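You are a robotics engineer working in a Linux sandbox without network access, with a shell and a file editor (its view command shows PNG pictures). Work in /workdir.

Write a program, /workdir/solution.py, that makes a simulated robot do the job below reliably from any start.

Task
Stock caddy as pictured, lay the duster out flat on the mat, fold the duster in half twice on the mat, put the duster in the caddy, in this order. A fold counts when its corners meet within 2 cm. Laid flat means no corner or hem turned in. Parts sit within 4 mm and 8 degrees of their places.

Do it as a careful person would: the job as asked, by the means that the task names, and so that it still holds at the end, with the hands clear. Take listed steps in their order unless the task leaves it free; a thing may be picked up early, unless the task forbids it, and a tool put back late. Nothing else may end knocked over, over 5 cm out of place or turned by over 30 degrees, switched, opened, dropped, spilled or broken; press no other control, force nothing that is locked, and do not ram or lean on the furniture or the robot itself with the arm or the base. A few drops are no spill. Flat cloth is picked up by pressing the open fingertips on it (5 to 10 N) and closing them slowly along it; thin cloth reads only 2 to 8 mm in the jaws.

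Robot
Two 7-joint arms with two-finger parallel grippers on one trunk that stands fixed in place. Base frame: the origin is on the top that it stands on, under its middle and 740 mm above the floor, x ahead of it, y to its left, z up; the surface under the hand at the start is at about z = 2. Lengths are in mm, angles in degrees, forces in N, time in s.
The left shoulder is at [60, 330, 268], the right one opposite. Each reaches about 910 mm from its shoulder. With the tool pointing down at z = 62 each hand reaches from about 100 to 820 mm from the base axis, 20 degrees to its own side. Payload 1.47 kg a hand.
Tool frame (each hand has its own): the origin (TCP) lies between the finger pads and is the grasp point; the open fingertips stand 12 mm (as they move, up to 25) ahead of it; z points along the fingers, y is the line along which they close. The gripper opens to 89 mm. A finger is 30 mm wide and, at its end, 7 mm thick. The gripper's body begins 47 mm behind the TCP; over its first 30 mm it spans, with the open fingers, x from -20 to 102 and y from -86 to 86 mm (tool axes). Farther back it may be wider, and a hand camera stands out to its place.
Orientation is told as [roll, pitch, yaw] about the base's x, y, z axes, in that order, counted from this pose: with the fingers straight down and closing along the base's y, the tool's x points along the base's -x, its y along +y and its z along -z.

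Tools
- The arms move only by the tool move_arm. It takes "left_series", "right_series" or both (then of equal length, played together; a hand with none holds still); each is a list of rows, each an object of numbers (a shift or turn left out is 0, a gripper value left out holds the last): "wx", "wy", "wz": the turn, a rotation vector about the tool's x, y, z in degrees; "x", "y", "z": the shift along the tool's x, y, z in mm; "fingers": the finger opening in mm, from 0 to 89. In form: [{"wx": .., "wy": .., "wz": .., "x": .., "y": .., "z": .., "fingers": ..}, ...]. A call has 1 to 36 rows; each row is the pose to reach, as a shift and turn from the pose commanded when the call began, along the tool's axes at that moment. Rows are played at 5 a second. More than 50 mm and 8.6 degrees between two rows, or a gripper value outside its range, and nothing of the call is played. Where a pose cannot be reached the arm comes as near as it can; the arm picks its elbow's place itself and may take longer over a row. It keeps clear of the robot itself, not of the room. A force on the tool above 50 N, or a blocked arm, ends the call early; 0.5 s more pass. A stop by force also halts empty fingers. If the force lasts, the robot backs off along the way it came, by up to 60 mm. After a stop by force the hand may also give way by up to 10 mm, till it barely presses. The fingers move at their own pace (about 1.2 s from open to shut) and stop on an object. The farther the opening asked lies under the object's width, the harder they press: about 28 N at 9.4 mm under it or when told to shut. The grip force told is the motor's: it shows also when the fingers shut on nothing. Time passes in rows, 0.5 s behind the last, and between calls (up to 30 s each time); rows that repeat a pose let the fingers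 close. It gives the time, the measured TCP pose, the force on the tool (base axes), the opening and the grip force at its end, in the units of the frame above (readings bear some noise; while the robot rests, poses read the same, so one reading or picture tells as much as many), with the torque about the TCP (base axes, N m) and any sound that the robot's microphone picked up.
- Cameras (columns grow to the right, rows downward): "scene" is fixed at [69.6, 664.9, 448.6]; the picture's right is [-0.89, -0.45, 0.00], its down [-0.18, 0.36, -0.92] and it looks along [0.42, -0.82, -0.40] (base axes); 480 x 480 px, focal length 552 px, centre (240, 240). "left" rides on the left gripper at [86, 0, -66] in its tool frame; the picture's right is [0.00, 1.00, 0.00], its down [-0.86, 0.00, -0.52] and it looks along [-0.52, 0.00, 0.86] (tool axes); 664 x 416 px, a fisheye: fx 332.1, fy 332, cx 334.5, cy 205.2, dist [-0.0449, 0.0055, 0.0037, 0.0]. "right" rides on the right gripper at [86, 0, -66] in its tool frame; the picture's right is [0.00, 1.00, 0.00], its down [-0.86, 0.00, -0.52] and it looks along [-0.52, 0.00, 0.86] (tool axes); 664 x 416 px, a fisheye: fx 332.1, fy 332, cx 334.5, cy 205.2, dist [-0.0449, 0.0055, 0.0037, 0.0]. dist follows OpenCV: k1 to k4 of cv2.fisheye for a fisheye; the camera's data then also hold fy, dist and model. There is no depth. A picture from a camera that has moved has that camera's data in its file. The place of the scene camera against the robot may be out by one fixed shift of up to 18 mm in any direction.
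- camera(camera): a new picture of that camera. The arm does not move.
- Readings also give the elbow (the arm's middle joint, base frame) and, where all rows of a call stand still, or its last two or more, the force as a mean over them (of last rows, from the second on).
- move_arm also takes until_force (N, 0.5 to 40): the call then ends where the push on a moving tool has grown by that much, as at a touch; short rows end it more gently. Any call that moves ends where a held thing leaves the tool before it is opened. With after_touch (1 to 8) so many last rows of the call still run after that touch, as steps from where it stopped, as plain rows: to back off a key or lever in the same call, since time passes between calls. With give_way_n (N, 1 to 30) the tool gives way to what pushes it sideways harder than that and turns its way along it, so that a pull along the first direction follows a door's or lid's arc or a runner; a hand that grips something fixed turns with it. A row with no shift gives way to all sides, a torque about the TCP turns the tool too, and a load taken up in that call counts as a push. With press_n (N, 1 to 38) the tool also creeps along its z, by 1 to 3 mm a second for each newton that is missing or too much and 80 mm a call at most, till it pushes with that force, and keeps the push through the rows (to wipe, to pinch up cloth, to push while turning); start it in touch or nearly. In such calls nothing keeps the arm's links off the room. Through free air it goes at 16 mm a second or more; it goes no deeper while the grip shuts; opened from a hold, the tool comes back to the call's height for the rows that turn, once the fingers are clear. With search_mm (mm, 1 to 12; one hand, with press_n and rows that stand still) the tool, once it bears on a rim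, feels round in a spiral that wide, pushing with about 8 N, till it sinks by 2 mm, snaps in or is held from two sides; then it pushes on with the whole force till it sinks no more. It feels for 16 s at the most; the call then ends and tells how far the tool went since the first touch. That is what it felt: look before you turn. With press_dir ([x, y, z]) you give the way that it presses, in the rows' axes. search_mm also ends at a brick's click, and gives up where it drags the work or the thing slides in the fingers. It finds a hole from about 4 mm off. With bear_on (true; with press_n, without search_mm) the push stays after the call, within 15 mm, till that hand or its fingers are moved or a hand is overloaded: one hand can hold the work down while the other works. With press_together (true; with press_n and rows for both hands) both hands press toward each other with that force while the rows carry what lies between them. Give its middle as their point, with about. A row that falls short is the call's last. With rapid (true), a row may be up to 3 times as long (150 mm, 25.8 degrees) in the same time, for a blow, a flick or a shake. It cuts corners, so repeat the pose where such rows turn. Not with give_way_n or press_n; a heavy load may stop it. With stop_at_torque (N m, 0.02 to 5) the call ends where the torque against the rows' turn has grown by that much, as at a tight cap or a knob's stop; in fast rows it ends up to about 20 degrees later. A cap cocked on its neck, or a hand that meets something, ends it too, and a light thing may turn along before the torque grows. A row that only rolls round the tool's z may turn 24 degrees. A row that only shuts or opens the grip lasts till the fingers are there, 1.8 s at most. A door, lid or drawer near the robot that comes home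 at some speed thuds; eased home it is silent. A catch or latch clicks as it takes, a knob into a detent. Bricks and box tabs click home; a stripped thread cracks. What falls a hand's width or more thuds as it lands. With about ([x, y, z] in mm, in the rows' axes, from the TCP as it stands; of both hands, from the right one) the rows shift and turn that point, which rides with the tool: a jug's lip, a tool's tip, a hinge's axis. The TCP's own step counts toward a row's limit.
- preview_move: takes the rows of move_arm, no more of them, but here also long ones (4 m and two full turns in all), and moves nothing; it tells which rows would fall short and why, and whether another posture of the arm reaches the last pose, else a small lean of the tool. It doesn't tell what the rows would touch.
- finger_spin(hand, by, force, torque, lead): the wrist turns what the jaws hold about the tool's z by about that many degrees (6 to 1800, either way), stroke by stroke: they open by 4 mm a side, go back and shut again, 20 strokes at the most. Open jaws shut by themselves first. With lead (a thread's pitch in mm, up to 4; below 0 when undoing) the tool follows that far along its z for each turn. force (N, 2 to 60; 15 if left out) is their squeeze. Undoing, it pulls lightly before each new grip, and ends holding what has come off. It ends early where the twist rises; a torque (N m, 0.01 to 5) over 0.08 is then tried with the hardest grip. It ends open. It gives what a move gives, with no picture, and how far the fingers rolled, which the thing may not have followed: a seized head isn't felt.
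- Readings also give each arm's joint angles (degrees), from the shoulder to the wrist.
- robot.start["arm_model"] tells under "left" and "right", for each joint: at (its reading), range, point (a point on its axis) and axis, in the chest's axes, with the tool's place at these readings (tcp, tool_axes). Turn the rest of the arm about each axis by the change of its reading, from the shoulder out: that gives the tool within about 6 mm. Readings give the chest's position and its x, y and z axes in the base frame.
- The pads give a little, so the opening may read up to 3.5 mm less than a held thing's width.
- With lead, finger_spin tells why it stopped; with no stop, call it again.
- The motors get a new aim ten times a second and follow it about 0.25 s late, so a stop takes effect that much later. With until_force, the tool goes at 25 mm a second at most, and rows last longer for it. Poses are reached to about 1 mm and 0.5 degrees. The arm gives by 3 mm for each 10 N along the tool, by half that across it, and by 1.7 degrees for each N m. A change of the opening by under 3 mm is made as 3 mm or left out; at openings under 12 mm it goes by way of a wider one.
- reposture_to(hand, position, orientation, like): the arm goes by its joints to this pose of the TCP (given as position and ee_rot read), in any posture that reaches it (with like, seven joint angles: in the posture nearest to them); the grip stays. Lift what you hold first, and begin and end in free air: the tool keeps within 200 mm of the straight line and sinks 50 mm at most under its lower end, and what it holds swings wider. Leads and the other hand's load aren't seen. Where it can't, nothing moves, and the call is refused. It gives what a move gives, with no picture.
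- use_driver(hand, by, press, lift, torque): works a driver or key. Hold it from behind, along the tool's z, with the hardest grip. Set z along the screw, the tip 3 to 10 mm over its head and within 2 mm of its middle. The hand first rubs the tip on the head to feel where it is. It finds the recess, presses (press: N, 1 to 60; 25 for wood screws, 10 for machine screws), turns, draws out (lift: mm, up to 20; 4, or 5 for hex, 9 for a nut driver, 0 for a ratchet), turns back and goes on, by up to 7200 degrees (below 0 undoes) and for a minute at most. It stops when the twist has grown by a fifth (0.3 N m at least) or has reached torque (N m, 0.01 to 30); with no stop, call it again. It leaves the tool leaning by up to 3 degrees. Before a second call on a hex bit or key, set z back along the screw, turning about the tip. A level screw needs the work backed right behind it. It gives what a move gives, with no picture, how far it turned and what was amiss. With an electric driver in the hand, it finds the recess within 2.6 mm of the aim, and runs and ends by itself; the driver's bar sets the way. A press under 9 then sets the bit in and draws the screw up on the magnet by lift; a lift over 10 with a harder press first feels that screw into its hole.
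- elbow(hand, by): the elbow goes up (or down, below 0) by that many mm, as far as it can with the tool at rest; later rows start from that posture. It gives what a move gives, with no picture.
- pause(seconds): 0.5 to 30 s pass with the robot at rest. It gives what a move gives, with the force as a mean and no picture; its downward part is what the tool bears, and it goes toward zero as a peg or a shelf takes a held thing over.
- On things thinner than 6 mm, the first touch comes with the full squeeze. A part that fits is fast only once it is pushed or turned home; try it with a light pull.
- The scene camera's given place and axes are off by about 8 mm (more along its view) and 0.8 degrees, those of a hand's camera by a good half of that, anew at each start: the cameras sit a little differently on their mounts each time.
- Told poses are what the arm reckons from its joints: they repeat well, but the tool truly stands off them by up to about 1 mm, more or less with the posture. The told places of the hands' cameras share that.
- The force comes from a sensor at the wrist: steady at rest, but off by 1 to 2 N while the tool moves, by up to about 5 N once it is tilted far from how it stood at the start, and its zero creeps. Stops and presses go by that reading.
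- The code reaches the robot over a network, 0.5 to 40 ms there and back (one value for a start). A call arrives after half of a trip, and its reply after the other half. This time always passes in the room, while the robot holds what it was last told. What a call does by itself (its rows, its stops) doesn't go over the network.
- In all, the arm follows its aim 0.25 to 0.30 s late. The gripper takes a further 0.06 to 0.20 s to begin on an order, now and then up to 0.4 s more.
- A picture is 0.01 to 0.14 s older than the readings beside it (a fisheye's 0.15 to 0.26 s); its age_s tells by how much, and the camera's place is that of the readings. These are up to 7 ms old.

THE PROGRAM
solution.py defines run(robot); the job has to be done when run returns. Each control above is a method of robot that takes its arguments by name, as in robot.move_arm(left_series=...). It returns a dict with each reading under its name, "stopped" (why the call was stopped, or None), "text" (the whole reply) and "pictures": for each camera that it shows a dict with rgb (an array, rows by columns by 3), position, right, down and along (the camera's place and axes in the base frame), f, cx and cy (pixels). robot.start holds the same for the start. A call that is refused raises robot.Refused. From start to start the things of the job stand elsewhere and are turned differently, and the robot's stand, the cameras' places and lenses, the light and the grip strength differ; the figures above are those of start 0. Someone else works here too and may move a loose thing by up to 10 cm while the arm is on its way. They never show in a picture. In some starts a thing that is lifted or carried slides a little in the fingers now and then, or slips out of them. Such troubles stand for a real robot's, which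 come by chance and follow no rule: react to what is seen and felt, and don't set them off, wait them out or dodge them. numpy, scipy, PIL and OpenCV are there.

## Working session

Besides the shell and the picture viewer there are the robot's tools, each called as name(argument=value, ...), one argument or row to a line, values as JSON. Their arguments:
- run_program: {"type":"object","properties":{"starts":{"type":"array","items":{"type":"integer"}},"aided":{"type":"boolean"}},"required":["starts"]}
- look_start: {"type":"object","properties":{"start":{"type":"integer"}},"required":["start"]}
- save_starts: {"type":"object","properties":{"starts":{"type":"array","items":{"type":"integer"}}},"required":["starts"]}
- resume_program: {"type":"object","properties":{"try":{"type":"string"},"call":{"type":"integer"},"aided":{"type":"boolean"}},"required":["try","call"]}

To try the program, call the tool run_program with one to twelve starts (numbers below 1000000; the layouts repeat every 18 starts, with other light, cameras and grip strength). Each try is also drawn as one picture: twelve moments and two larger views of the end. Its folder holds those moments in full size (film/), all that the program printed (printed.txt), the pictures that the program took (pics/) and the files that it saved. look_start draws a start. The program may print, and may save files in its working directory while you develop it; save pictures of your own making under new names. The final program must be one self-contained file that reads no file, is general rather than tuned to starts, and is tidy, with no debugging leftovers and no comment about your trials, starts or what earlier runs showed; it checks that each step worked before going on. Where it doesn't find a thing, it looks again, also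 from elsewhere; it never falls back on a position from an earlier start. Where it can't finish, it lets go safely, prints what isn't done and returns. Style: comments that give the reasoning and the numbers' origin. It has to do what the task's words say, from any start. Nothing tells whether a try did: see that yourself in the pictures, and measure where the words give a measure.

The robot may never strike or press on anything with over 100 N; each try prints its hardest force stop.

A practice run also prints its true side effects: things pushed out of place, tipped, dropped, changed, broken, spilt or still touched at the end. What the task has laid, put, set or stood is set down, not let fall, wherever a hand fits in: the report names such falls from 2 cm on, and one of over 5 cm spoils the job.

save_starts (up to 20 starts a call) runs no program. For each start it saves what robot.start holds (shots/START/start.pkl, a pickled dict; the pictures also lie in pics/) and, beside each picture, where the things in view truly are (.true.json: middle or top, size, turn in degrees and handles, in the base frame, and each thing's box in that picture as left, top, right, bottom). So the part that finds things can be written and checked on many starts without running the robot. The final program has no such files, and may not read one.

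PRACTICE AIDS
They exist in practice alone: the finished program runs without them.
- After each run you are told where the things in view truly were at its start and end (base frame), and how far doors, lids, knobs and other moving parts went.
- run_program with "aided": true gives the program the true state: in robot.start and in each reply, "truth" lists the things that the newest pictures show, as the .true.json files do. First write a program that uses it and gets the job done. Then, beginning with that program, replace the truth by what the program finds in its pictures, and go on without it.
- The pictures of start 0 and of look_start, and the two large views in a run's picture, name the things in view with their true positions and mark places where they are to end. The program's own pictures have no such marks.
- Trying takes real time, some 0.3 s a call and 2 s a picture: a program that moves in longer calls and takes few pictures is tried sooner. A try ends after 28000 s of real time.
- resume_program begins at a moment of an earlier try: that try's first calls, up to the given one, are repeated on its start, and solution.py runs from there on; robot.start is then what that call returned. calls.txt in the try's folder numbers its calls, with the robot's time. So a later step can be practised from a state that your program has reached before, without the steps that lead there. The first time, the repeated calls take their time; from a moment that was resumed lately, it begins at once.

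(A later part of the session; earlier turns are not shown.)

```bash
cd /workdir/dev && cat p9_*.py q0_*.py
```

```text
# ---------------------------------------------------------------------------------------------
# Opening the duster
# ---------------------------------------------------------------------------------------------

TRAIL_LEAN = 20.0   # the fingers point back along cloth that they draw, so it isn't kinked at their tips
HEM_SPAN = SIDE - 2 * INSET
FLAP = 13.0         # a hem pinched at the inset hangs this far out of the jaws
HANG_Z = 335.0      # held beside two corners, the cloth hangs 245 mm down; held anyhow, up to this much
HANG_AT = np.array([335.0, 90.0])  # here it can be turned round clear of the leaflet and the arms
TO_MAT = -90        # the course from the free part of the table to the mat

# A place to pinch, the corner of the outline that it lies in if there is a clean one, and what it promises.
Hold = namedtuple("Hold", "point tip corner merit")


class Pair(namedtuple("Pair", "middle heading span splay twists")):
    """Two hands on one line of the cloth, which runs with that heading from the right hand to the left one.

    They lean apart by `splay` to make room for their wrists; `twists` are their yaws less the heading.
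    """

    def hands(self, lean):
        along = bearing(self.heading)
        return {h: (self.middle + side * self.span / 2 * along, self.heading + self.twists[h],
                    np.add(lean, lean_toward(-side * along, self.splay))) for h, side in SIDES.items()}

    def touching(self, lean=(0.0, 0.0)):
        return {h: touching(*place) for h, place in self.hands(lean).items()}

    def at(self, z, shift=(0.0, 0.0), lean=(0.0, 0.0)):
        return {h: tips_at(point + shift, z, yaw, tilt) for h, (point, yaw, tilt) in self.hands(lean).items()}

    def lifted(self):
        """The pair as it is carried: with some slack, and less the 15 mm a side that splayed fingers stand inward."""
        return self._replace(span=0.95 * (self.span - 30 * (self.splay > 0)))


def twist_choices():
    """A hand pinches the same pleat with its camera on either side."""
    return [dict(zip(HANDS, halves)) for halves in product((0.0, 180.0), repeat=2)]


class Opener(ClothHands):
    """Opens the heap.

    Hung taut from two places and drawn down over the table, the cloth shows its own corners at the tail end.
    Hung from two of those, it lies open.
    """

    tail = None  # the direction in which the part that hung lowest was laid

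    def take(self, station, inward):
        """Pinch the cloth up; a hand that stays empty tries again, wider and farther inside."""
        empty = self.pinch(station)
        if empty:
            self.release(empty)
            again = {h: station[h].moved(at_height(8 * unit(inward - station[h].position[:2]), 0.0)) for h in empty}
            self.pinch(again, PINCH + 14, holding=set(station) - set(empty))
        if not all(self.holds(hand, FIRM_PLEAT) for hand in station):
            raise Trouble("the fingers came up empty")

    def holds_on(self, sheet):
        corners = [corner for corner in sheet.corners if corner.flaw < 3.0]
        places = [(corner.point, corner) for corner in corners]
        places += [(tip, None) for tip in sheet.tips() if all(dist(tip, corner.point) > 30 for corner in corners)]
        for tip, corner in places:
            merit = 0.8 * min(3.5 - corner.flaw, 2.5) if corner else 0.0
            if self.tail is not None and sheet.share < 0.9:
                way = sheet.outline @ self.tail
                merit += 2.0 * (tip @ self.tail - way.min()) / np.ptp(way)
            yield Hold(sheet.inside(tip, INSET), tip, corner, merit)

    def trail_plans(self, sheet, holds):
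        """Ways to hang the duster from one hand and draw it away from the robot, beside the leaflet."""
        back = lean_toward((-1, 0), TRAIL_LEAN)

        def stations(hand, grip, quarter, far, lane):
            yaw = wrap(180 + quarter, self.arms.mid_yaw(hand, np.array([350, lane])))
            return [{hand: pose} for pose in (
                grip, grip.at_z(150), tips_at((180, lane), 375, yaw, back), tips_at((190, lane), 330, yaw, back),
                tips_at((far - 70, lane), 35, yaw, back / 2), tips_at((far, lane), 8, yaw))]

        for hold in holds:
            # In a heap no corner looks clean; what sticks out farthest is most likely one.
            merit = dist(hold.tip, sheet.middle) / 20 + hold.merit / 4 + hold.point[0] / 80
            inward = heading(sheet.middle - hold.point)
            for hand, quarter, lean, far, aside in product(HANDS, (0, 180), (0, 14, -14), (560, 510), (0, 50)):
                grip = touching(hold.point, inward + quarter, lean_toward(bearing(inward), lean))
                lane = max(self.bench.mat.y + self.bench.leaflet[1] + 60, 70) + aside
                plan = partial(stations, hand, self.arms.unwound(hand, grip), quarter, far, lane)
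                yield merit + far / 100 - aside / 100 - abs(lean) / 20, plan, plan

    def trail(self, sheet, holds):
        plan = self.best(self.trail_plans(sheet, holds))
        if not plan:
            raise Trouble("no hand can get at the duster")
        stations = plan()
        log('TRAIL',[{h:(p.position.astype(int).tolist(),int(p.yaw)) for h,p in st.items()} for st in (stations[0],stations[-1])])  #DBG
        self.take(stations[0], sheet.middle)
        self.tail = None
        self.carry(stations[1:3])
        self.arms.call("pause", seconds=0.5)
        pw(self.arms,'hanging')  #DBG
        self.carry(stations[3:])
        self.release(stations[0])
        self.tail = np.array([-1.0, 0.0])
        return middle_of(stations[-1]) + 110 * self.tail

    def lift_stations(self, pair, goal):
        """From the pinch up to where the duster hangs free, with its line turned to the heading `goal`."""
        turn_by = wrap(goal - pair.heading)
        pair = pair._replace(heading=goal - turn_by)
        return [pair.touching(), pair.lifted().at(130.0), *(
            pair.lifted()._replace(heading=pair.heading + share * turn_by).at(
                130 + share * (HANG_Z - 130), share * (HANG_AT - pair.middle))
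            for share in (1 / 3, 2 / 3, 1))]

    def pair_merit(self, sheet, first, second):
        """How likely two holds are the ends of a hem that has the cloth on its left."""
        span, outward = dist(first.point, second.point), -leftward(unit(second.point - first.point))
        # What lies right of the line ends up as a flap; where it reaches far, the line is likely a diagonal.
        flap = sheet.share_beyond(first.point + INSET * outward, outward)
        across = np.interp(((sheet.outline - first.point) @ outward).max(), (40, 65), (0, 1))
        too_long = max(dist(first.tip, second.tip) - SIDE - 4, span - HEM_SPAN - 18, 0)
        if span < 88 or flap > min(0.35 * sheet.share, 0.2):
            return None
        return first.merit + second.merit + min(span, HEM_SPAN) / 60 - min(too_long / 8, 4) - 12 * flap - 2 * across

    def pair_plans(self, sheet):
        """Ways to take the duster in both hands, with the course on which it is then laid."""
        for first, second in permutations(self.holds_on(sheet), 2):
            merit, line = self.pair_merit(sheet, first, second), second.point - first.point
            if merit is None:
                continue
            # A pleat runs along the hem where that shows, and else along the line.
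            hems = first.corner and first.corner.ahead, second.corner and -second.corner.behind
            in_line = [hem is not None and hem @ unit(line) > 0.7 for hem in hems]
            slants = [wrap(heading(hem) - heading(line)) if fits else 0.0 for hem, fits in zip(hems, in_line)]
            # Hung from both ends of a hem it will come down open; so then it is laid toward the mat.
            whole_hem = all(in_line) and sheet.share > 0.6 and abs(dist(first.tip, second.tip) - SIDE + 10) < 22
            for way, halves, splay, to_mat in product((1, -1), twist_choices(), (0, 8, 16, 24), {False, whole_hem}):
                twists = {h: halves[h] + slant for h, slant in zip(("right", "left")[::way], slants)}
                pair = Pair(first.point + line / 2, heading(way * line), np.linalg.norm(line), splay, twists)
                course = TO_MAT if to_mat else 90 - 90 * way
                turn_by = abs(wrap(course + 90 * way - pair.heading))
                if turn_by < 125 and (not to_mat or self.can_lay_on_mat(way, halves["left"], halves["right"])):
                    # A camera between the hands leaves fewer ways to lay the cloth down.
                    cramped = 0.3 * ((halves["left"] == 0) + (halves["right"] != 0))
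                    yield (merit + 2 * to_mat - splay / 16 - turn_by / 200 - cramped,
                           partial(self.lift_stations, pair, course + 90 * way), (pair, way, course))

    @cache
    def can_lay_on_mat(self, way, *twists):
        pair = Pair(HANG_AT, TO_MAT + 90 * way, HEM_SPAN + 8, 0, dict(zip(HANDS, twists)))
        return bool(self.best(self.lay_plans(pair, TO_MAT)))

    def lay_places(self, course):
        """Where a lay may end, with the merit of each place."""
        mat = self.bench.mat
        if course == TO_MAT:
            # A hem that lies on the table can't be drawn up the mat's edge, so it is put down beyond that.
            for x, over in product((20, 5, -10), (110, 85, 60)):
                yield over / 100 + x / 60, mat.world((x, MAT_SIZE[1] / 2 - over))
        else:
            for x, y in product(range(200, 560, 30), mat.y + np.arange(160, 500, 35)):
                # Both hands get at all four corners if its middle comes to lie near (400, 80).
                if (astray := (x, y) - 115 * bearing(course) - (400, 80))[0] ** 2 < 80 ** 2:
                    yield -np.linalg.norm(astray * (2, 1)) / 150, np.array([x, y])

    def lay_plans(self, pair, course):
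        """Ways to draw the hanging duster down over the table, with room for its tail."""
        forward = bearing(course)
        back, ahead = lean_toward(-forward, TRAIL_LEAN), lean_toward(forward, 15.0)

        def stations(laid, travel, lean):
            # It comes down as fast as the hands go forward, and is then drawn on for what way is left.
            drop = min(travel - 25, 250 if abs(pair.span - HEM_SPAN) < 20 else 305)
            path = ((-travel, HANG_Z, lean * back), (5 - travel, drop, lean * back),
                    (drop - travel - 24, FLAP + 16, lean * back), (0, FLAP + 12, ahead),
                    # Dragged on, the flap would be turned in; so the hands come down backward, which turns it out.
                    (0, FLAP + 4, ahead), (-FLAP, 9, 0 * ahead))
            return [pair.at(HANG_Z), *(laid.at(z, x * forward, tilt) for x, z, tilt in path)]

        for (merit, end), travel, lean, splay in product(self.lay_places(course), (340, 310, 285), (1, 0),
                                                         {0, 16, pair.splay}):
            # The tail needs room, and so does the stretching of the hem afterward.
            area = [end + x * forward + side * (pair.span / 2 + wider) * leftward(forward)
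                    for x, wider in ((25 - travel, 0), (75 * (course != TO_MAT), 45 * (course == 0)))
                    for side in (-1, 1)]
            if self.bench.room(at_height(area, 0.0)) > 0:
                plan = partial(stations, pair._replace(middle=end, splay=splay), travel, lean)
                yield merit + travel / 70 + lean / 3 - splay / 12, plan, plan

    def lay(self, pair, way, course, sheet):
        stations = self.lift_stations(pair, course + 90 * way)
        log('PAIR way %d course %d span %.0f splay %d'%(way,course,pair.span,pair.splay),{h:(p.position[:2].astype(int).tolist(),int(p.yaw),near(self.arms,p.position)) for h,p in stations[0].items()})  #DBG
        self.take(stations[0], sheet.middle)
        self.tail = None
        self.carry(stations[1:])
        span = pair.lifted().span
        span += self.tauten(340.0 - span)
        pw(self.arms,'hanging')  #DBG
        # Now that the line is taut, the pleats run along it.
        twists = {h: 180.0 * np.round(twist / 180) for h, twist in pair.twists.items()}
        plan = self.best(self.lay_plans(Pair(HANG_AT, course + 90 * way, span, pair.splay, twists), course))
        if not plan:
            raise Trouble("there is no room to lay the duster down")
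        stations = plan()
        log('  lay',[{h[0]:p.position.astype(int).tolist() for h,p in st.items()} for st in (stations[1],stations[-1])])  #DBG
        self.carry(stations[1:2])
        self.arms.call("pause", seconds=0.7)
        self.carry(stations[2:5])
        self.carry(stations[5:], step=6.0)
        self.release(HANDS)
        self.tail = -bearing(course)
        return middle_of(stations[-1]) + 100 * self.tail

    def open_further(self, sheet):
        """One step toward an open duster; gives about where it then lies. A heap is too small for two hands."""
        plan = self.best(self.pair_plans(sheet)) if self.tail is not None or sheet.share > 0.3 else None
        return self.lay(*plan, sheet) if plan else self.trail(sheet, self.holds_on(sheet))

    def unfold(self, sheet):
        """Taken by its edges, a folded duster would stay folded; so its top layer is lifted by the middle."""
        points = sheet.box.world(np.array([(0, 0), (0, 30), (0, -30), (30, 0), (-30, 0)]))
        return self.trail(sheet, [Hold(point, sheet.middle, None, 0.0) for point in points])


# ---------------------------------------------------------------------------------------------
# Laying the duster flat on the mat
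# ---------------------------------------------------------------------------------------------

class Flattener(Opener):
    """Takes the last ridges out of the open duster and draws it onto the mat."""

    def place(self):
        """Where its middle is to lie: near the mat's, but with its corner clear of the right arm's column."""
        corner = self.bench.mat.world((-SIDE / 2, -SIDE / 2))
        return self.bench.mat.world(np.full(2, np.clip(110 - self.arms.radius("right", corner), 6, 24)))

    def on_mat(self, points):
        return (np.abs(self.bench.mat.local(points)) < MAT_SIZE / 2 - 3).all()

    def stretch_plans(self, sheet, hem):
        """Ways to press on both corners of a hem and draw them out and apart, till they face the other two."""
        corners = np.roll(sheet.quad, -hem, axis=0)
        # A corner may have no more than its flap free, so the fingertips stand at its very edge.
        points = [sheet.inside(corner + 14 * unit(far - corner), 7.0) for corner, far in (corners[:2], corners[1::-1])]
        along = unit(corners[2] - corners[3])
        forward = -leftward(along)

        def stations(way, twists, hem_middle, lean):
            line = way * (points[1] - points[0])
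            start = Pair(np.mean(points, axis=0), heading(line), np.linalg.norm(line), 0, twists)
            angle = wrap(heading(way * along), start.heading)
            # The fingers end 10 mm farther apart than the hem lets them, slipping on it, so that it is taut.
            end = Pair(hem_middle - 7 * forward, angle, SIDE - 28 + 10, 0,
                       {h: twist + start.heading - angle for h, twist in twists.items()})
            return [pair.touching(lean_toward(forward, lean)) for pair in (start, end)]

        for way, twists, drag, lean in product((1, -1), twist_choices(), (30, 20, 10, 3), (0, 15)):
            hem_middle = corners[2:].mean(0) + (SIDE + drag) * forward
            if drag < 5 or not self.on_mat(sheet.outline) or self.on_mat(hem_middle + 4 * forward):
                plan = partial(stations, way, twists, hem_middle, lean)
                yield drag / 10 - lean / 20, plan, plan

    def stretch(self, sheet, hem):
        """Gives where the duster then lies, or None if the hands have no room for it."""
        plan = self.best(self.stretch_plans(sheet, hem), 0.0)
        log('STRETCH',hem,plan and [{h[0]:p.position[:2].astype(int).tolist() for h,p in st.items()} for st in plan()])  #DBG
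        if not plan:
            return None
        self.slide(*plan())
        return middle_of(plan()[1]) - SIDE / 2 * bearing(90 * hem)

    def draw_plans(self, sheet):
        """Ways to draw the open duster toward its place. Drawn from straight ahead of its middle, it doesn't turn."""
        def room(shift):
            return self.bench.room(at_height(sheet.outline[::20] + shift, 0.0))

        whole = self.place() - sheet.box[:2]
        least = min(room(0), room(whole), 3) - 3
        toward_arm = self.arms.base["right"] - self.place()
        for shift in whole * list(product((1, 0.6, 0), (1, 0.6, 0.3, 0))):
            # The way along x counts double: there is more room for it before the duster is beside an arm.
            gain = np.abs(shift) @ (2, 1) / (np.abs(whole) @ (2, 1))
            if gain < 0.15 or min(room(share * shift) for share in np.linspace(0, 1, 9)) < least:
                continue
            ahead = shift / np.abs(Frame(0, 0, sheet.box.angle).local(shift)).max()
            for lead, hand, yaw, lean in product((120, 95, 70), HANDS, range(0, 360, 60), (0, 20)):
                start = touching(sheet.middle + lead * ahead, yaw, lean_toward(toward_arm, lean))
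                start = self.arms.unwound(hand, start)
                stations = [{hand: start}, {hand: start.moved(at_height(shift, 0.0))}]
                merit = 2 * gain + lead / 30 - lean / 60 - abs(start.yaw - self.arms.aim[hand].yaw) / 600
                yield merit, stations.copy, stations

    def draw(self, sheet):
        """Gives where the duster then lies, or None if it can't be drawn onto the mat as it is.

        Its right hem has to be on the mat already. The mat's edge turns out what is tucked under behind that.
        """
        leading = self.bench.mat.local(sheet.quad[[0, 3]])[:, 1].max()
        if self.on_mat(sheet.outline) or leading > MAT_SIZE[1] / 2 - 8 or not (sheet.sharp[0] and sheet.sharp[3]):
            return None
        stations = self.best(self.draw_plans(sheet), 0.0)
        log('DRAW',stations and [{h[0]:p.position[:2].astype(int).tolist() for h,p in st.items()} for st in stations])  #DBG
        if not stations:
            return None
        self.slide(*stations)
        return sheet.middle + middle_of(stations[1]) - middle_of(stations[0])

    def smooth(self, sheet):
        """Stretch and draw the duster that was just laid, for as long as that may help; gives the last sight of it.

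        Stretching takes out ridges, which cost up to a quarter of its area, but nothing that is turned in.
        """
        untried, draws = set(range(4)), 0
        head = None if self.tail is None else round(heading(-self.tail) / 90) % 4
        while not (sheet.is_flat() and self.on_mat(sheet.outline)):
            middle = self.stretch(sheet, head) if head is not None and sheet.share > 0.75 else None
            untried, head = untried - {head}, None
            if middle is None and sheet.share > 0.88 and draws < 3 and (middle := self.draw(sheet)) is not None:
                untried, draws = set(range(4)), draws + 1
            while middle is None and untried and sheet.share > 0.85 and self.on_mat(sheet.middle):
                # A hem is drawn taut itself, and less firmly the two that it pulls along.
                short = np.maximum(SIDE - 8 - sheet.hems, 0)
                hem = max(untried, key=lambda k: short[k] + 0.7 * (short[k - 1] + short[k - 3]))
                untried.remove(hem)
                middle = self.stretch(sheet, hem)
            if middle is None:
                break
            sheet = self.look(middle)
        return sheet

    def lay_flat(self, middle, folded):
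        """Work on the duster till it shows flat on the mat; gives that sight of it."""
        for _ in range(9):
            try:
                sheet = self.smooth(self.look(middle))
                if sheet.is_flat() and self.on_mat(sheet.outline):
                    return sheet
                middle = sheet.middle
                middle, folded = self.unfold(sheet) if folded else self.open_further(sheet), False
            except Trouble as why:
                print(f"Trying again: {why}")
                log('TROUBLE',why)  #DBG
                self.set_down()
        raise Trouble("the duster would not lie flat on the mat")
```

```bash
cd /workdir/dev && cat q1_*.py dbg.py d2.py p5_*.py
```

```text
# ---------------------------------------------------------------------------------------------
# Folding the duster and putting it away
# ---------------------------------------------------------------------------------------------

HALF = SIDE / 2
FOLD_PINCH = 46.0   # from this opening the pleat rises within about 11 mm of the middle between the fingers
PACK_Z = 8.0        # the height of the folded duster's outline
# How the fingertips lay down a half that hangs 129 mm below them: (way to go, height over the floor).
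# Forward they go a little faster than down, which keeps it taut.
FOLD_PATH = ((165.0, 150.0), (135.0, 120.0), (25.0, 24.0))


class Folder(Flattener):
    """Folds the duster by lifting it along a middle line: its halves then hang corner to corner."""

    def fold_plans(self, ends, insets, goals, places):
        """Ways to lift the line between two ends, turn it to one of the headings and lay the pack about a place."""
        mat, line = self.bench.mat, ends[1] - ends[0]

        def stations(inset, twists, goal, way, place, lean, detour):
            pair = Pair(ends.mean(0), heading(line), np.linalg.norm(line) - 2 * inset, 0, twists)
            forward = bearing(mat.angle + goal - 90 * way)
            laid = pair._replace(middle=mat.world(place) + (HALF / 2 - 11) * forward, heading=mat.angle + goal)
            across, turn_by = laid.middle - FOLD_PATH[0][0] * forward - pair.middle, laid.heading - pair.heading
            turning = [pair._replace(heading=pair.heading + share * turn_by).at(
                MAT_Z + FOLD_PATH[0][1], share * across + (detour * (share > 0), 0)) for share in (0, 0.25, 0.5, 0.75)]
            return [pair.touching(), *turning, *(
                laid.at(MAT_Z + z, -to_go * forward, lean_toward(-forward, lean)) for to_go, z in (*FOLD_PATH, (0, 9)))]

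        for inset, twists, goal, way, place, lean, detour in product(insets, twist_choices(), goals, (1, -1), places,
                                                                     (TRAIL_LEAN, 10, 0), (0, 35)):
            plan = partial(stations, inset, twists, goal, way, place, lean, detour)
            yield lean / 20 - insets.index(inset) / 2 - dist(place, places[0]) / 100 - detour / 200, plan, plan

    def take_line(self, station, layers):
        """Pinch up a middle line. Jaws that read other than one pleat of so many layers let go and try again."""
        hands = list(station)
        for opening in (FOLD_PINCH, FOLD_PINCH + 8, FOLD_PINCH - 4, FOLD_PINCH + 4):
            self.pinch({h: station[h] for h in hands}, opening, holding=set(station) - set(hands))
            hands = [h for h in station if not 1.4 * layers < self.arms.opening(h) < 1.6 * layers + 1.9]
            if not hands:
                return
            self.release(hands, opening + 8)
        raise Trouble("the middle line could not be pinched up")

    def fold(self, plans, layers):
        """Gives the sight of the result."""
        plan = self.best(plans, FOLD_PINCH)
        if not plan:
            raise Trouble("there is no room to fold the duster")
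        stations = plan()
        log('FOLD',plan.args,[{h[0]:(p.position.astype(int).tolist(),int(p.yaw)) for h,p in st.items()} for st in (stations[0],stations[-1])])  #DBG
        self.take_line(stations[0], layers)
        self.carry(stations[1:-3], step=18.0)
        self.arms.call("pause", seconds=1.0)  #DBG
        pw(self.arms,'hung1')  #DBG
        self.arms.call("pause", seconds=2.5)
        pw(self.arms,'hung3')  #DBG
        self.carry(stations[-3:], step=18.0)
        self.arms.set_fingers(HANDS, 22.0)
        self.rise(HANDS)
        self.tail = unit(middle_of(stations[-4]) - middle_of(stations[-1]))
        return self.look(middle_of(stations[-1]) + HALF / 2 * self.tail, 330.0, PACK_Z)

    def fold_once(self, sheet):
        """Fold the near half and the far one together. The pack is laid down a quarter turn round, because only
        side by side can the hands stand as close together as the second fold needs."""
        ends = (sheet.quad[[0, 1]] + sheet.quad[[3, 2]]) / 2
        return self.fold(self.fold_plans(ends, (18, 30, 42), (0, 180), list(product((10, 24, -4), (80, 98)))), 1)

    def fold_again(self, sheet):
        ends = sheet.box.world(np.outer((-0.5, 0.5), (0, sheet.size[1])))
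        return self.fold(self.fold_plans(ends, (15, 11, 7), (90,), list(product((40, 0, 80), (50, 80)))), 2)

    def stow_plans(self, sheet, spine, inset=24.0):
        """Ways to take the pack by its last fold, which faces that way, and draw it down into the tray."""
        tray = self.bench.caddy.world(TRAY_MIDDLE)
        point = sheet.outline[np.argmax(sheet.outline @ spine)] @ spine * spine + (
            sheet.middle @ leftward(spine)) * leftward(spine) - inset * spine

        def stations(half, quarter, lean, x, ahead):
            grip = self.arms.unwound("right", touching(point, heading(spine) + half - 90))
            forward = bearing(wrap(self.bench.caddy.angle + 90, heading(spine) + quarter, 180.0))
            yaw = grip.yaw + wrap(heading(forward) - heading(spine))
            end, back = tray + (x, 0) + (HALF / 2 - inset + ahead) * forward, lean_toward(-forward, lean)
            # On the way it hangs above the tallest item.
            return [{"right": pose} for pose in (grip, grip.at_z(290.0), tips_at(tray, 265.0, yaw), *(
                tips_at(end - to_go * forward, CADDY_FLOOR + z, yaw, tilt) for to_go, z, tilt in (
                    (125, 165, back), (110, 112, back), (15, 32, back), (0, 28, (0, 0)), (6, 16, (0, 0)))))]

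        for half, quarter, lean, x, ahead in product((0, 180), (-90, 90), (15, 0, 30), (0, -8, 8), (0, 10, 20)):
            plan = partial(stations, half, quarter, lean, x, ahead)
            yield -abs(lean - 15) / 60 - abs(x) / 40 - ahead / 60, plan, plan

    def stow(self, sheet):
        """Take the folded duster by its fold and lay it in the caddy's tray; gives the sight of it there."""
        arms = self.arms
        self.bench.park("left")
        self.bench.relocate_caddy()
        plan = self.best(self.stow_plans(sheet, -self.tail), FOLD_PINCH)
        if not plan:
            raise Trouble("there is no room to lay the duster in the caddy")
        stations = plan()
        log('STOW',plan.args,[{h[0]:(p.position.astype(int).tolist(),int(p.yaw),p.lean.round()) for h,p in st.items()} for st in (stations[0],stations[3],stations[-1])])  #DBG
        self.pinch(stations[0], FOLD_PINCH + 2)
        self.carry(stations[1:2], step=18.0)
        pw(arms,'lifted')  #DBG
        self.carry(stations[2:4], step=22.0)
        arms.call("pause", seconds=2.5)
        pw(arms,'hung')  #DBG
        self.carry(stations[4:], step=15.0)
        pw(arms,'down')  #DBG
        self.release(["right"], FOLD_PINCH)
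        arms.go("right", arms.aim["right"].at_z(190.0))
        return self.look(self.bench.caddy.world(TRAY_MIDDLE), 330.0, PACK_Z + 4)

    def is_pack(self, sheet, folds):
        """Whether the duster shows folded so often. Corners 20 mm apart make the pack at least 10 mm too wide."""
        spare = np.sort(sheet.size) - (HALF, SIDE / folds)
        log('  PACK',folds,spare.round(),round(sheet.share*SIDE**2/np.prod(sheet.size),3))  #DBG
        return -20 < spare.min() and spare.max() < 14 and sheet.share * SIDE ** 2 > 0.88 * np.prod(sheet.size)

    def in_tray(self, sheet):
        return (np.abs(self.bench.caddy.local(sheet.outline) - TRAY_MIDDLE) < TRAY_SIZE / 2 + 2).all()

    def put_away(self, middle):
        """Lay the duster flat, fold it twice and stow it. What isn't a neat pack on the way is opened again."""
        folds, sheet = 0, None
        for _ in range(9):
            if folds == 0:
                sheet = self.lay_flat(middle, folded=sheet is not None and sheet.share < 0.7)
            try:
                sheet = (self.fold_once, self.fold_again, self.stow)[folds](sheet)
                if folds == 2 and self.is_pack(sheet, 2) and self.in_tray(sheet):
                    return
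                folds = min(folds + 1, 2)
            except Trouble as why:
                print(f"Trying again: {why}")
                log('TROUBLE',why)  #DBG
                self.set_down()
                sheet = self.look(sheet.middle, z=PACK_Z)
            if not (folds and self.is_pack(sheet, folds) and self.on_mat(sheet.outline)):
                log('REDO')  #DBG
                folds, middle, self.tail = 0, sheet.middle, None
        raise Trouble("the duster would not stay folded")


import json, time, pickle
T0=time.time()
def log(*a):
    with open('log.txt','a') as f: print('[%4.0f]'%(time.time()-T0),*a,file=f)
def truth(arms,n):
    r=None
    for t in arms.reading.get('truth',[]):
        if t['name']==n: r=t
    return r
def show(arms,h,tag=''):
    L=arms.reading; log(tag,'t=%.1f'%L['t'],h,L[h+'_position'],L[h+'_ee_rot'],'F',L[h+'_force'],'open',L[h+'_opening'],L[h+'_finger_force'],'q',[int(v) for v in L[h+'_joint angles']],arms.stopped or '')
def dus(arms,tag=''):
    d=truth(arms,'duster')
    if d: log(tag,'t=%.0f'%arms.reading['t'],'own',[[int(v) for v in c] for c in d['own_corners']],'open',d['lies_open'],'top',d['top_z'],{k:v for k,v in d.items() if k not in('name','own_corners','corners','lies_open','top_z','box','centre')} or '')
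np.set_printoptions(precision=2,suppress=True,linewidth=250,legacy='1.25')
def resumed(robot,start):
    if 'arm_model' not in robot.start:
        robot.start['arm_model']={'left':{'point':[[60,330,0]]},'right':{'point':[[60,-330,0]]}}
    b=Bench(robot); m,mat,caddy=STATES[start]
    for h in HANDS: b.mounts[h][:]=m[h]
    b.leaflet=(-240,212); b.mat=Frame(*mat); b.caddy=Frame(*caddy)
    return b
def own(arms): return np.array(truth(arms,'duster')['own_corners'])
def pw(a,tag):
    d=truth(a,'duster')
    if not d: return log(tag,'t %.0f'%a.reading['t'],'open',a.opening('left'),a.opening('right'))
    o=own(a); log(tag,'t %.0f'%a.reading['t'],str(o.astype(int).tolist()).replace(' ',''),'AB %.0f DC %.0f AD %.0f BC %.0f AC %.0f BD %.0f'%tuple(dist(o[i],o[j]) for i,j in ((0,3),(1,2),(0,1),(3,2),(0,2),(3,1))),'top %d'%d['top_z'],d['lies_open'],'open',a.opening('left'),a.opening('right'))
def logitem(arms,item,s):
    t=truth(arms,item.name)
    if s.score>0.3 and t:
        e=(s.foot+s.axis*item.height/2-t['centre'])[:2]
        if s.score<0.5 or s.axis[2]<.5 or np.abs(e).max()>2.5: log('  see',item.name,'%.2f'%s.score,e.round(1),'LYING' if s.axis[2]<.5 else '')
    elif s.score>0.3: log('  see',item.name,'%.2f'%s.score,s.foot.round(),'LYING' if s.axis[2]<.5 else '')
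def run(robot):
    import traceback
    try: drive(robot)
    except Exception: log('CRASH',traceback.format_exc()[-900:])
def near(a,p):
    if not truth(a,'duster'): return ''
    d=np.linalg.norm(own(a)[:,:2]-p[:2],axis=1); return ' '.join('%s%d'%('ADCB'[k],d[k]) for k in np.argsort(d) if d[k]<60)
def drive(robot):
    b=Bench(robot); a=b.arms
    views=b.survey(); log('t',b.arms.reading['t'],b.mat,b.caddy,b.leaflet)
    pickle.dump((b.mounts,tuple(b.mat),tuple(b.caddy)),open('state.pkl','wb'))
    mid=find_duster(views[0])
    Stocker(b,views).stock()
    log('STOCKED',a.reading['t']); f=Folder(b)
    f.put_away(np.array(mid,float)); log('DONE',a.reading['t'])
    for h in HANDS: b.park(h)
# ---------------------------------------------------------------------------------------------
# The workbench: looking round, and keeping clear of what stands there
# ---------------------------------------------------------------------------------------------

# The leaflet stands behind the mat and the wall behind that; figures in the mat's frame, measured
# in pictures, with 8 mm to spare.
LEAFLET_FOOT, LEAFLET_LEAN, LEAFLET_TOP, LEAFLET_WIDTH = 192.0, 0.5, 270.0, 436.0
WALL = 390.0
MAST_RADIUS, ARM_RADIUS = 85.0, 100.0  # with the distance that the robot keeps from itself
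NEAREST, FARTHEST = 185.0, 700.0       # the reach from an arm's base with the fingers down
TRAVEL_Z = 300.0                       # a TCP this high has the whole hand above the leaflet


def hand_points(pose, opening):
    """Points on the outside of a hand: fingers, linkage, body, camera and wrist."""
    tip, half = tip_reach(opening), opening / 2
    slabs = [((-15, 0, 15), half, tip), ((-15, 0, 15), half + 8, tip), ((-15, 0, 15), half + 14, tip - 18),
             ((-18, 0, 18), half + 28, tip - 38), ((-20, 20), half + 42, -47), ((-42, 42), 55, -77),
             ((70, 102), 25, -47), ((115,), 25, -90), ((-45, 45), 35, -200)]
    local = np.array([[x, side * y, z] for xs, y, z in slabs for x in xs for side in (-1, 1)])
    return pose.position + local @ pose.axes.T


def room_from(points, item, foot, axis):
    """How far points are from an item, taken as a cylinder."""
    along = (points - foot) @ axis
    aside = np.linalg.norm(points - foot - along[:, None] * axis, axis=1) - item.width / 2
    return float(np.max([aside, along - item.height, -along], axis=0).min())


def find_leaflet(view, mat):
    """Between which y of the mat's frame the leaflet stands, by the two green caddies in its lower row."""
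    z, y = np.meshgrid(np.arange(0.0, 140.0, 2.0), np.arange(-400.0, 350.0, 2.0), indexing="ij")
    face = at_height(mat.world(np.stack([LEAFLET_FOOT + 8 + LEAFLET_LEAN * z, y], -1)), z)
    places = sorted(y[patch].mean() for patch in patches(view.sample(caddy_mask(view), face) > 0.5, 700))
    if len(places) != 2 or abs(places[1] - places[0] - 200) > 30:
        return -LEAFLET_WIDTH / 2 - 60, LEAFLET_WIDTH / 2 + 10  # anywhere behind the mat
    middle = places[1] - 102.0
    return middle - LEAFLET_WIDTH / 2, middle + LEAFLET_WIDTH / 2


class Bench:
    """What the robot knows of its workbench, and its means of looking at it."""

    def __init__(self, robot):
        self.arms = Arms(robot)
        self.mounts = {h: np.zeros(6) for h in HANDS}
        self.mat = self.caddy = self.leaflet = None

    def look(self, *hands):
        """New views. A picture is up to 0.26 s older than its pose, so the arms come to rest first."""
        self.arms.call("pause", seconds=0.5)
        views = [View(self.arms.robot.camera(camera=h)["pictures"][h], self.mounts[h], self.arms.opening(h))
                 for h in hands]
        return views[0] if len(views) == 1 else views

    def room(self, points):
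        """How far points are from the wall, the leaflet, the mast and the arms' columns."""
        x, y = self.mat.local(points).T
        z = points[:, 2]
        leaflet = np.max([0.9 * (LEAFLET_FOOT + LEAFLET_LEAN * z - x), z - LEAFLET_TOP,
                          self.leaflet[0] - y, y - self.leaflet[1]], axis=0)
        columns = [np.linalg.norm(points[:, :2] - base, axis=1) - ARM_RADIUS for base in self.arms.base.values()]
        return float(np.min([WALL - x, leaflet, np.linalg.norm(points[:, :2], axis=1) - MAST_RADIUS, *columns]))

    def caddy_room(self, points):
        """How far points are from the stocked caddy: from its walls, and from its row of items."""
        def outside(middle, size):
            return (np.abs(self.caddy.local(points) - middle) - np.divide(size, 2)).max(1)

        z = points[:, 2]
        walls = np.max([outside(CADDY_MIDDLE, CADDY_SIZE), -outside(TRAY_MIDDLE, TRAY_SIZE), z - CADDY_TOP], axis=0)
        items = np.maximum(outside((0, 0), (44, 215)), z - CADDY_FLOOR - max(item.height for item in ITEMS))
        return float(min(walls.min(), items.min()))

    def transit_height(self, hand, goal, least=160.0):
        """The lowest height from which the hand's way to a goal passes the leaflet."""
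        now, goal = self.arms.aim[hand], self.arms.unwound(hand, goal)
        for height in np.arange(least, TRAVEL_Z + 30, 20.0):
            way = [now.toward(goal, share).at_z(height) for share in np.linspace(0, 1, 15)]
            room = [self.room(hand_points(pose, OPEN)) for pose in way]
            if min(room) >= min(20.0, room[0], room[-1]):
                return height
        return TRAVEL_Z + 30

    def travel(self, hand, goal, height, **options):
        """Up to a height, across, and down to the goal; the way across bends round the arm's base."""
        arms = self.arms
        for last_try in (False, True):
            now = arms.aim[hand]
            start, end = (arms.drawn_in(hand, pose.at_z(max(height, pose.position[2])))
                          for pose in (now, arms.unwound(hand, goal)))
            half = start.toward(end, 0.5)
            short = min(280.0, max(arms.radius(hand, pose.position) for pose in (start, end))) - arms.radius(hand, half.position)
            half = half.moved(at_height(max(short, 0.0) * unit(half.position[:2] - arms.base[hand]), 0.0))
            # At full stretch the hand first rises as straight as it can, and comes down the same way.
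            up, down = (arms.drawn_in(hand, low.at_z((low.position[2] + high.position[2]) / 2))
                        for low, high in ((now, start), (goal, end)))
            if arms.follow({hand: [up, start, half, end, down, goal]}, **options):
                return
            if arms.stopped or last_try:
                raise Trouble(f"the {hand} hand did not arrive: {arms.stopped or 'out of reach'}")
            show(arms,hand,'SHORT of %s'%(goal,))  #DBG
            arms.square_up(hand, tolerance=5.0)

    def move(self, hand, goal, least=160.0, **options):
        self.travel(hand, goal, self.transit_height(hand, goal, least), **options)

    def parking(self, hand):
        """A pose out of the other hand's way."""
        side = 1 if hand == "left" else -1
        return Pose([360.0, 480.0 * side, TRAVEL_Z + 30], 150.0 * side)

    def park(self, hand):
        goal = self.parking(hand)
        if dist(self.arms.aim[hand].position, goal.position) > 10:
            self.travel(hand, goal._replace(yaw=self.arms.aim[hand].yaw) if self.arms.wrist(
                hand, goal.position, self.arms.aim[hand].yaw) < 140 else goal, 200.0)

    def relocate_caddy(self):
        """Find the caddy again by its outline, from above; it may have been moved, but hardly turned round."""
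        for yaw, aside in ((-270, (0, 0)), (-180, (40, 100)), (-90, (40, -100))):
            eye = at_height(self.caddy.world(np.add(CADDY_MIDDLE, aside)), 400.0)
            goal = camera_pose(eye, yaw, 15.0)
            outward = unit(goal.position[:2] - self.arms.base["right"])
            goal = goal.moved(at_height(outward * max(260 - self.arms.radius("right", goal.position), 0), 0.0))
            self.move("right", goal, TRAVEL_Z)
            view = self.look("right")
            caddy = caddy_by_outline(view, self.caddy)
            log('relocate',caddy and np.array(caddy)-self.caddy)  #DBG
            if caddy:
                self.caddy = caddy
                return view
        raise Trouble("the caddy was not found again")

    def survey(self):
        """Find the mat and the caddy and calibrate both cameras; gives the left camera's views."""
        arms = self.arms
        arms.go_both({h: [arms.aim[h].at_z(max(arms.aim[h].position[2], TRAVEL_Z + 30))] for h in HANDS}, fingers=OPEN)
        mat = caddy = None
        for place, yaw in (((380, -310, 520), -90), ((380, -400, 500), -100), ((420, -220, 520), -120)):
            arms.go_both({"left": [camera_pose((400, 150, 480), 90)], "right": [camera_pose(place, yaw)]})
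            left, right = ([view] for view in self.look(*HANDS))
            mat, caddy = mat or find_mat(right[0]), caddy or find_caddy(right[0])
            if mat and caddy:
                break
        else:
            raise Trouble("the mat and the caddy were not found")
        # Different yaws, heights and tilts separate the mount's six figures from one another.
        for yaw, tilt, height, aside in ((180, 20, 300, (60, 230)), (270, 8, 360, (20, 330)), (270, 25, 250, (0, 200))):
            holes = at_height(caddy.world((0, 0)), height - 30)
            over_holes = camera_pose(holes + at_height(bearing(-yaw) * (tilt - CAMERA_TILT) * 3, 0.0), -yaw, tilt)
            arms.go_both({"left": [camera_pose(at_height(mat.world(aside), height + 50), yaw, tilt)],
                          "right": [over_holes]})
            for views, view in zip((left, right), self.look(*HANDS)):
                views.append(view)
        self.mat, self.caddy = calibrate(self.mounts["right"], mat, right, caddy, right[1:])
        calibrate(self.mounts["left"], self.mat, left, self.caddy)  # by the mat alone
        self.leaflet = find_leaflet(right[0], self.mat)
        return left
```

```bash
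cd /workdir/dev && cat p6_*.py
```

```text
# ---------------------------------------------------------------------------------------------
# Stocking the caddy
# ---------------------------------------------------------------------------------------------

CARRY_Z = 150.0   # a carried item's foot passes 30 mm over the tallest item in the caddy
JAW_PLAY = 18.0   # the jaws come down this much wider than the item
GOOD_FIT = 0.42   # the overlap from which a sighting counts; true ones reach 0.5 to 0.9
HOLE_DEPTH = CADDY_TOP - CADDY_FLOOR


class HemmedIn(Trouble):
    """An item has too little room round it."""


class Stocker:
    """Brings each item to its hole. The right hand does it; the left passes on what is too far."""

    def __init__(self, bench, views):
        self.bench, self.arms = bench, bench.arms
        self.filled = set()
        self.seen = {}
        self.note(views)

    def floor(self, point):
        return MAT_Z if (np.abs(self.bench.mat.local(point)) < MAT_SIZE / 2).all() else 0.0

    def open_table(self, point):
        """Whether a loose item can be there: not in the leaflet, which shows look-alikes, nor in the holes."""
        x, y = self.bench.mat.local(point)
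        in_leaflet = x > LEAFLET_FOOT and self.bench.leaflet[0] < y < self.bench.leaflet[1] - 20
        in_holes = (np.abs(self.bench.caddy.local(point)) < (35, 115)).all()
        in_reach = min(self.arms.radius(h, point) for h in HANDS) < FARTHEST + 100
        return x < WALL and in_reach and not in_leaflet and not in_holes

    def loose(self):
        return [item for item in ITEMS if item.hole not in self.filled]

    def note(self, views):
        """Take the best sighting of each loose item in these views; gives the items seen."""
        found = {item: find_item(views, item, self.open_table, self.floor) for item in self.loose()}
        fresh = {item: seen for item, seen in found.items() if seen.score > GOOD_FIT}
        for item,s in found.items(): logitem(self.arms,item,s)  #DBG
        self.seen.update(fresh)
        return fresh

    def search(self, item):
        """Look over the table from several sides; true as soon as the item shows."""
        self.seen.pop(item, None)
        for hand, aside, yaw in (("right", (60, 60), -270), ("left", (60, 620), 270), ("left", (-20, 380), 20),
                                 ("left", (220, 400), 180), ("right", (60, -60), -180), ("right", (40, -240), -90)):
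            self.bench.park(other(hand))
            goal = camera_pose(at_height(self.bench.mat.world(aside), 400.0), yaw, 8.0)
            try:
                self.bench.travel(hand, goal, TRAVEL_Z, fingers=OPEN)
            except Trouble as why:
                print(f"Looking from where the hand got to: {why}")
            if item in self.note([self.bench.look(hand)]):
                return True
        return False

    def lies(self, item):
        return self.seen[item].axis[2] < 0.5

    def grasp_pose(self, item, foot, yaw):
        return Pose(foot + UP * grasp_height(item), yaw)

    def grasps(self, item):
        """The poses that take the item: a standing one from any side, a lying one across its axis."""
        foot, axis, _ = self.seen[item]
        if not self.lies(item):
            return [self.grasp_pose(item, foot, yaw) for yaw in range(0, 360, 10)]
        middle = foot + 0.4 * item.height * axis
        z = self.floor(middle) + 4 + tip_reach(item.width)
        return [Pose(at_height(middle, z), heading(axis) + side) for side in (0, 180)]

    def clearance(self, item, pose):
        """The room that the open hand has at a pose, from the furniture and the other items."""
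        points = hand_points(pose, item.width + JAW_PLAY)
        return min([self.bench.room(points),
                    *(room_from(points, near, *seen[:2]) for near, seen in self.seen.items() if near != item)])

    def plan_grasp(self, item, hovering):
        """The hand and the pose that take the item with most room. A hand that hovers over it is preferred."""
        options = []
        for hand in HANDS:
            for pose in (self.arms.unwound(hand, grasp) for grasp in self.grasps(item)):
                here = hand == hovering and abs(pose.yaw - self.arms.aim[hand].yaw) < 5 + 15 * self.lies(item)
                farthest = FARTHEST + (15 if hand == "left" else -25) + 15 * here
                wrist = self.arms.wrist(hand, pose.position, pose.yaw)
                if NEAREST < self.arms.radius(hand, pose.position) < farthest and wrist < WRIST_RANGE:
                    room = self.clearance(item, pose)
                    # More than 15 mm of room is of no use; then the right hand, which saves passing
                    # the item on, and a yaw near the one at the caddy decide.
                    merit = min(room, 15.0) + 8 * (hand == "right") + 11 * (here and room > 3)
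                    merit -= abs(abs(pose.yaw) - 240) / 100 + max(wrist - 140, 0) / 5
                    options.append((merit, room, here, hand, pose))
        _, room, here, hand, pose = max(options, key=lambda option: option[0], default=(0, -99, False, None, None))
        if room < -3:
            raise HemmedIn(f"no hand can get at the {item.name}")
        return hand, pose, here and dist(pose.position[:2], self.arms.aim[hand].position[:2]) < 15

    def hover(self, item):
        """Bring a hand over the item until a look from there confirms the grasp; gives both."""
        hovering = None
        for _ in range(6):
            if item not in self.seen and not self.search(item):
                raise Trouble(f"the {item.name} was not found")
            hand, grasp, confirmed = self.plan_grasp(item, hovering)
            log('plan',item.name,hand,round(grasp.yaw),'room %.0f'%self.clearance(item,grasp),confirmed)  #DBG
            if confirmed:
                return hand, grasp
            self.bench.park(other(hand))
            self.bench.move(hand, grasp.at_z(max(i.height for i in ITEMS) + 42), fingers=OPEN)
            hovering = hand
            if item not in self.note([self.bench.look(hand)]):
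                hovering = None
                del self.seen[item]
        raise Trouble(f"the {item.name} is not where it seems to be")

    def holds(self, hand, item):
        return abs(self.arms.opening(hand) - item.width) < 0.3 * item.width and self.arms.squeeze(hand) > 3

    def take(self, hand, item, grasp):
        """Come down along the fingers, feeling for anything in the way, and shut them on the item."""
        arms, back = self.arms, -grasp.axes[:, 2]
        above = grasp.moved(back * (arms.aim[hand].position[2] - grasp.position[2]) / back[2])
        del self.seen[item]
        arms.go(hand, above, fingers=item.width + JAW_PLAY)
        if arms.follow({hand: [grasp]}, step=5.0, until_force=6.0):
            arms.set_fingers([hand], item.width - 14)
        show(arms,hand,'shut')  #DBG
        if not self.holds(hand, item):
            raise Trouble(f"the fingers missed the {item.name}")

    def carry(self, hand, item, goal):
        """Lift the item and bring it over a goal, a grasp pose."""
        above = goal.moved(UP * CARRY_Z)
        self.bench.move(hand, above, above.position[2], step=35.0)
        if not self.holds(hand, item):
            raise Trouble(f"the {item.name} slipped out")

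    def set_down(self, hand, item, goal):
        """Lower the item till it touches; it may have slid down in the fingers, so the last 25 mm are felt."""
        self.arms.go(hand, goal.moved(UP * 25), step=30.0)
        self.arms.follow({hand: [goal.moved(UP * -15)]}, step=5.0, until_force=3.0)
        show(self.arms,hand,'set down')  #DBG
        self.let_go(hand, item)

    def let_go(self, hand, item):
        self.arms.set_fingers([hand], item.width + JAW_PLAY)
        now = self.arms.aim[hand]
        clear = now.moved(-80 * now.axes[:, 2])
        self.arms.go(hand, clear, clear.at_z(max(clear.position[2], 165.0)))

    def free_spot(self, item, spots):
        """The first of these places on the mat with no other item near."""
        places = [at_height(self.bench.mat.world(spot), MAT_Z) for spot in spots]
        return max(places, key=lambda place: min(
            [130.0, *(dist(place, seen.foot) for near, seen in self.seen.items() if near != item)]))

    def stand(self, hand, item):
        """Stand the item on the mat, where both hands have room, to be gripped afresh."""
        foot = self.free_spot(item, ((50, 110), (-40, 130), (50, 20)))
        goals = [self.arms.unwound(hand, self.grasp_pose(item, foot, yaw)) for yaw in range(0, 360, 10)]
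        goal = min(goals, key=lambda pose: abs(pose.yaw - self.arms.aim[hand].yaw) + 30 * max(
            25 - min(self.clearance(item, pose), self.arms.ease(hand, pose)), 0))
        self.carry(hand, item, goal)
        # If it has turned in the jaws, the hand leans so that the item stands upright all the same.
        tool = self.arms.aim[hand]
        held = ItemFit(self.bench.look(hand), item).held(tool)
        upright = turn(np.degrees(np.arccos(min(held.axis[2], 1.0))) * unit(np.cross(held.axis, UP)))
        log('stand',item.name,held)  #DBG
        self.set_down(hand, item, Pose.from_axes(foot + upright @ (tool.position - held.foot), upright @ tool.axes))
        self.seen[item] = Sighting(foot, UP, 1.0)

    def ready_to_raise(self, item):
        """Whether a lying item is on the mat's middle with its top to the left."""
        foot, axis, _ = self.seen[item]
        return abs(wrap(heading(axis) - 90)) < 25 and (np.abs(self.bench.mat.local(foot) - (50, 0)) < 70).all()

    def lay_ready(self, hand, item, grasp):
        """Take a lying item straight from above and lay it where there is room to raise it."""
        foot, axis, _ = self.seen[item]
        place = self.free_spot(item, ((60, 40), (20, 10), (100, 10)))
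        goal = Pose(at_height(place, grasp.position[2] - self.floor(grasp.position) + MAT_Z),
                    grasp.yaw + 90 - heading(axis))
        self.take(hand, item, grasp)
        self.carry(hand, item, goal)
        self.set_down(hand, item, goal)
        along = np.array([0.0, 1.0, 0.0])
        self.seen[item] = Sighting(place + UP * item.width / 2 - 0.4 * item.height * along, along, 1.0)

    def raise_up(self, item):
        """Take a lying item with the hand leaning 50 degrees over its top; a quarter turn then stands it up."""
        foot, axis, _ = self.seen[item]
        height = 0.7 * item.grip + 12
        # The leaning finger's lowest corner is 19 mm under the pad's middle, which is 11 mm ahead of the TCP.
        pad = at_height(foot + height * axis, MAT_Z + 22)
        grasp = Pose(pad, heading(axis), lean_toward(-axis, 50))
        grasp = grasp.moved(-11 * grasp.axes[:, 2])
        self.bench.park("left")
        self.bench.move("right", grasp.moved(-70 * grasp.axes[:, 2]), fingers=item.width + JAW_PLAY)
        self.take("right", item, grasp)
        upright = turn(90 * np.cross(axis, UP))
        place = at_height(foot, MAT_Z)
        goal = Pose.from_axes(place + upright @ (grasp.position - foot), upright @ grasp.axes)
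        self.arms.go("right", grasp.moved(UP * 90), goal.moved(UP * 60), step=25.0)
        self.set_down("right", item, goal)
        self.seen[item] = Sighting(place, UP, 1.0)

    def check_caddy(self, view, caddy):
        """Correct a guess at the caddy's place by the rims of its empty holes; false if they are not there."""
        for reach in (4.0, 2.0):
            rims = hole_rims(view, caddy, reach, self.filled)
            if len(rims[1]) < 14:
                return False
            # Two holes or fewer tell the caddy's turn less well than it is known already.
            free = 3 if len(set(rims[1])) > 2 else 2
            fit = least_squares(lambda p: softened(off_hole_rims(view, rims, Frame(*p, *caddy[free:])), 0.3),
                                caddy[:free])
            caddy = Frame(*fit.x, *caddy[free:])
        log('caddy',np.array(caddy)-self.bench.caddy,len(rims[1]),round(np.median(np.abs(fit.fun)),2))  #DBG
        if np.median(np.abs(fit.fun)) > 0.4:
            return False
        self.bench.caddy = caddy
        return True

    def seat_pose(self, item):
        """The jaws close across the row of holes, and the camera is on the side of the empty ones."""
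        caddy = self.bench.caddy
        return self.grasp_pose(item, at_height(hole_places(caddy)[item.hole], CADDY_FLOOR), caddy.angle + 90)

    def over_hole(self, item):
        """Hold the item over its hole, wherever the caddy now is; gives the view from there."""
        for _ in range(3):
            self.carry("right", item, self.seat_pose(item))
            view = self.bench.look("right")
            if self.check_caddy(view, self.bench.caddy):
                return view
            self.bench.relocate_caddy()
        raise Trouble("the caddy's holes were not found")

    def insert(self, item):
        """Lower the item into its hole; false if it has shifted in the jaws or keeps landing on the rim."""
        arms = self.arms
        held = ItemFit(self.over_hole(item), item).held(arms.aim["right"])
        if dist(held.foot, arms.aim["right"].position - UP * grasp_height(item)) > 5:
            log('SHIFTED',item.name,held)  #DBG
            return False
        seat = self.seat_pose(item)
        # The last 50 mm over the rim are felt, since a slide straight down hardly shows on some items.
        arms.go("right", seat.moved(UP * (HOLE_DEPTH + 50)), step=30.0)
        for _ in range(6):
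            arms.call("pause", seconds=0.5)
            idle = arms.torque("right")
            arms.follow({"right": [seat.moved(UP * -6)]}, step=5.0, until_force=4.0)
            show(arms,'right','touch %s'%(arms.pose('right').position-seat.position).round(1))  #DBG
            # The holes are only 1.5 mm wider than the items: a light push gets a foot past the edge.
            for _ in range(7):
                before = arms.pose("right").position[2]
                if before > seat.position[2] + 2:
                    arms.press({"right": [{"z": 0.0}] * 4}, 5.0)
                    show(arms,'right','push %s %s'%((arms.pose('right').position-seat.position).round(1),arms.torque('right')-idle))  #DBG
                if arms.pose("right").position[2] > before - 2:
                    break
            if not self.holds("right", item):
                raise Trouble(f"the {item.name} slipped out")
            if arms.pose("right").position[2] < seat.position[2] + HOLE_DEPTH / 2:
                self.let_go("right", item)
                return True
            # The torque tells on which side the foot stands on the rim; the hole is on the other.
            aside = unit(np.cross(arms.torque("right") - idle, UP))
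            arms.go("right", arms.aim["right"].moved(UP * 7))
            seat = seat.moved(1.2 * aside)
            arms.go("right", seat.at_z(arms.aim["right"].position[2]))
        return False

    def seated(self, item):
        """Whether the item shows in its hole, or at least nowhere else."""
        hole = at_height(hole_places(self.bench.caddy)[item.hole], CADDY_FLOOR)
        seen = ItemFit(self.bench.look("right"), item).refine(lambda p: (at_height(p, CADDY_FLOOR), UP), hole[:2], (3, 3))
        log('seated',item.name,(seen.foot-hole).round(1),round(seen.score,2),(truth(self.arms,item.name) or {}).get('centre'))  #DBG
        if (seen.score > 0.25 and dist(seen.foot, hole) < 8) or not self.search(item):
            self.seen[item] = Sighting(hole, UP, 1.0)
            return True
        return False

    def advance(self, item):
        """Bring the item one step nearer to its hole."""
        hand, grasp = self.hover(item)
        if not self.lies(item):
            self.take(hand, item, grasp)
            if hand == "left" or not self.insert(item):
                self.stand(hand, item)
            elif self.seated(item):
                self.filled.add(item.hole)
        elif self.ready_to_raise(item):
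            self.raise_up(item)
        else:
            self.lay_ready(hand, item, grasp)

    def free_hands(self, item):
        """After a mishap: set down what is still held, and rise clear."""
        for hand in HANDS:
            now = self.arms.aim[hand]
            if self.holds(hand, item):
                try:
                    self.stand(hand, item)
                except Trouble:
                    self.set_down(hand, item, self.arms.aim[hand].at_z(grasp_height(item)))
            elif now.position[2] < 150:
                self.let_go(hand, item)

    def stock(self):
        """An item needs two steps at most when all goes well, and two more after a fall."""
        for item in ITEMS * 3:
            for _ in range(7):
                if item.hole in self.filled:
                    break
                try:
                    self.advance(item)
                except HemmedIn as why:
                    print(f"Taking the others first: {why}")
                    break
                except Trouble as why:
                    print(f"Trying again: {why}")
                    log('TROUBLE',why)  #DBG
                    self.free_hands(item)
                    if item not in self.seen and not self.search(item):
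                        break
        if self.loose():
            raise Trouble("not in the caddy: " + ", ".join(item.name for item in self.loose()))
```

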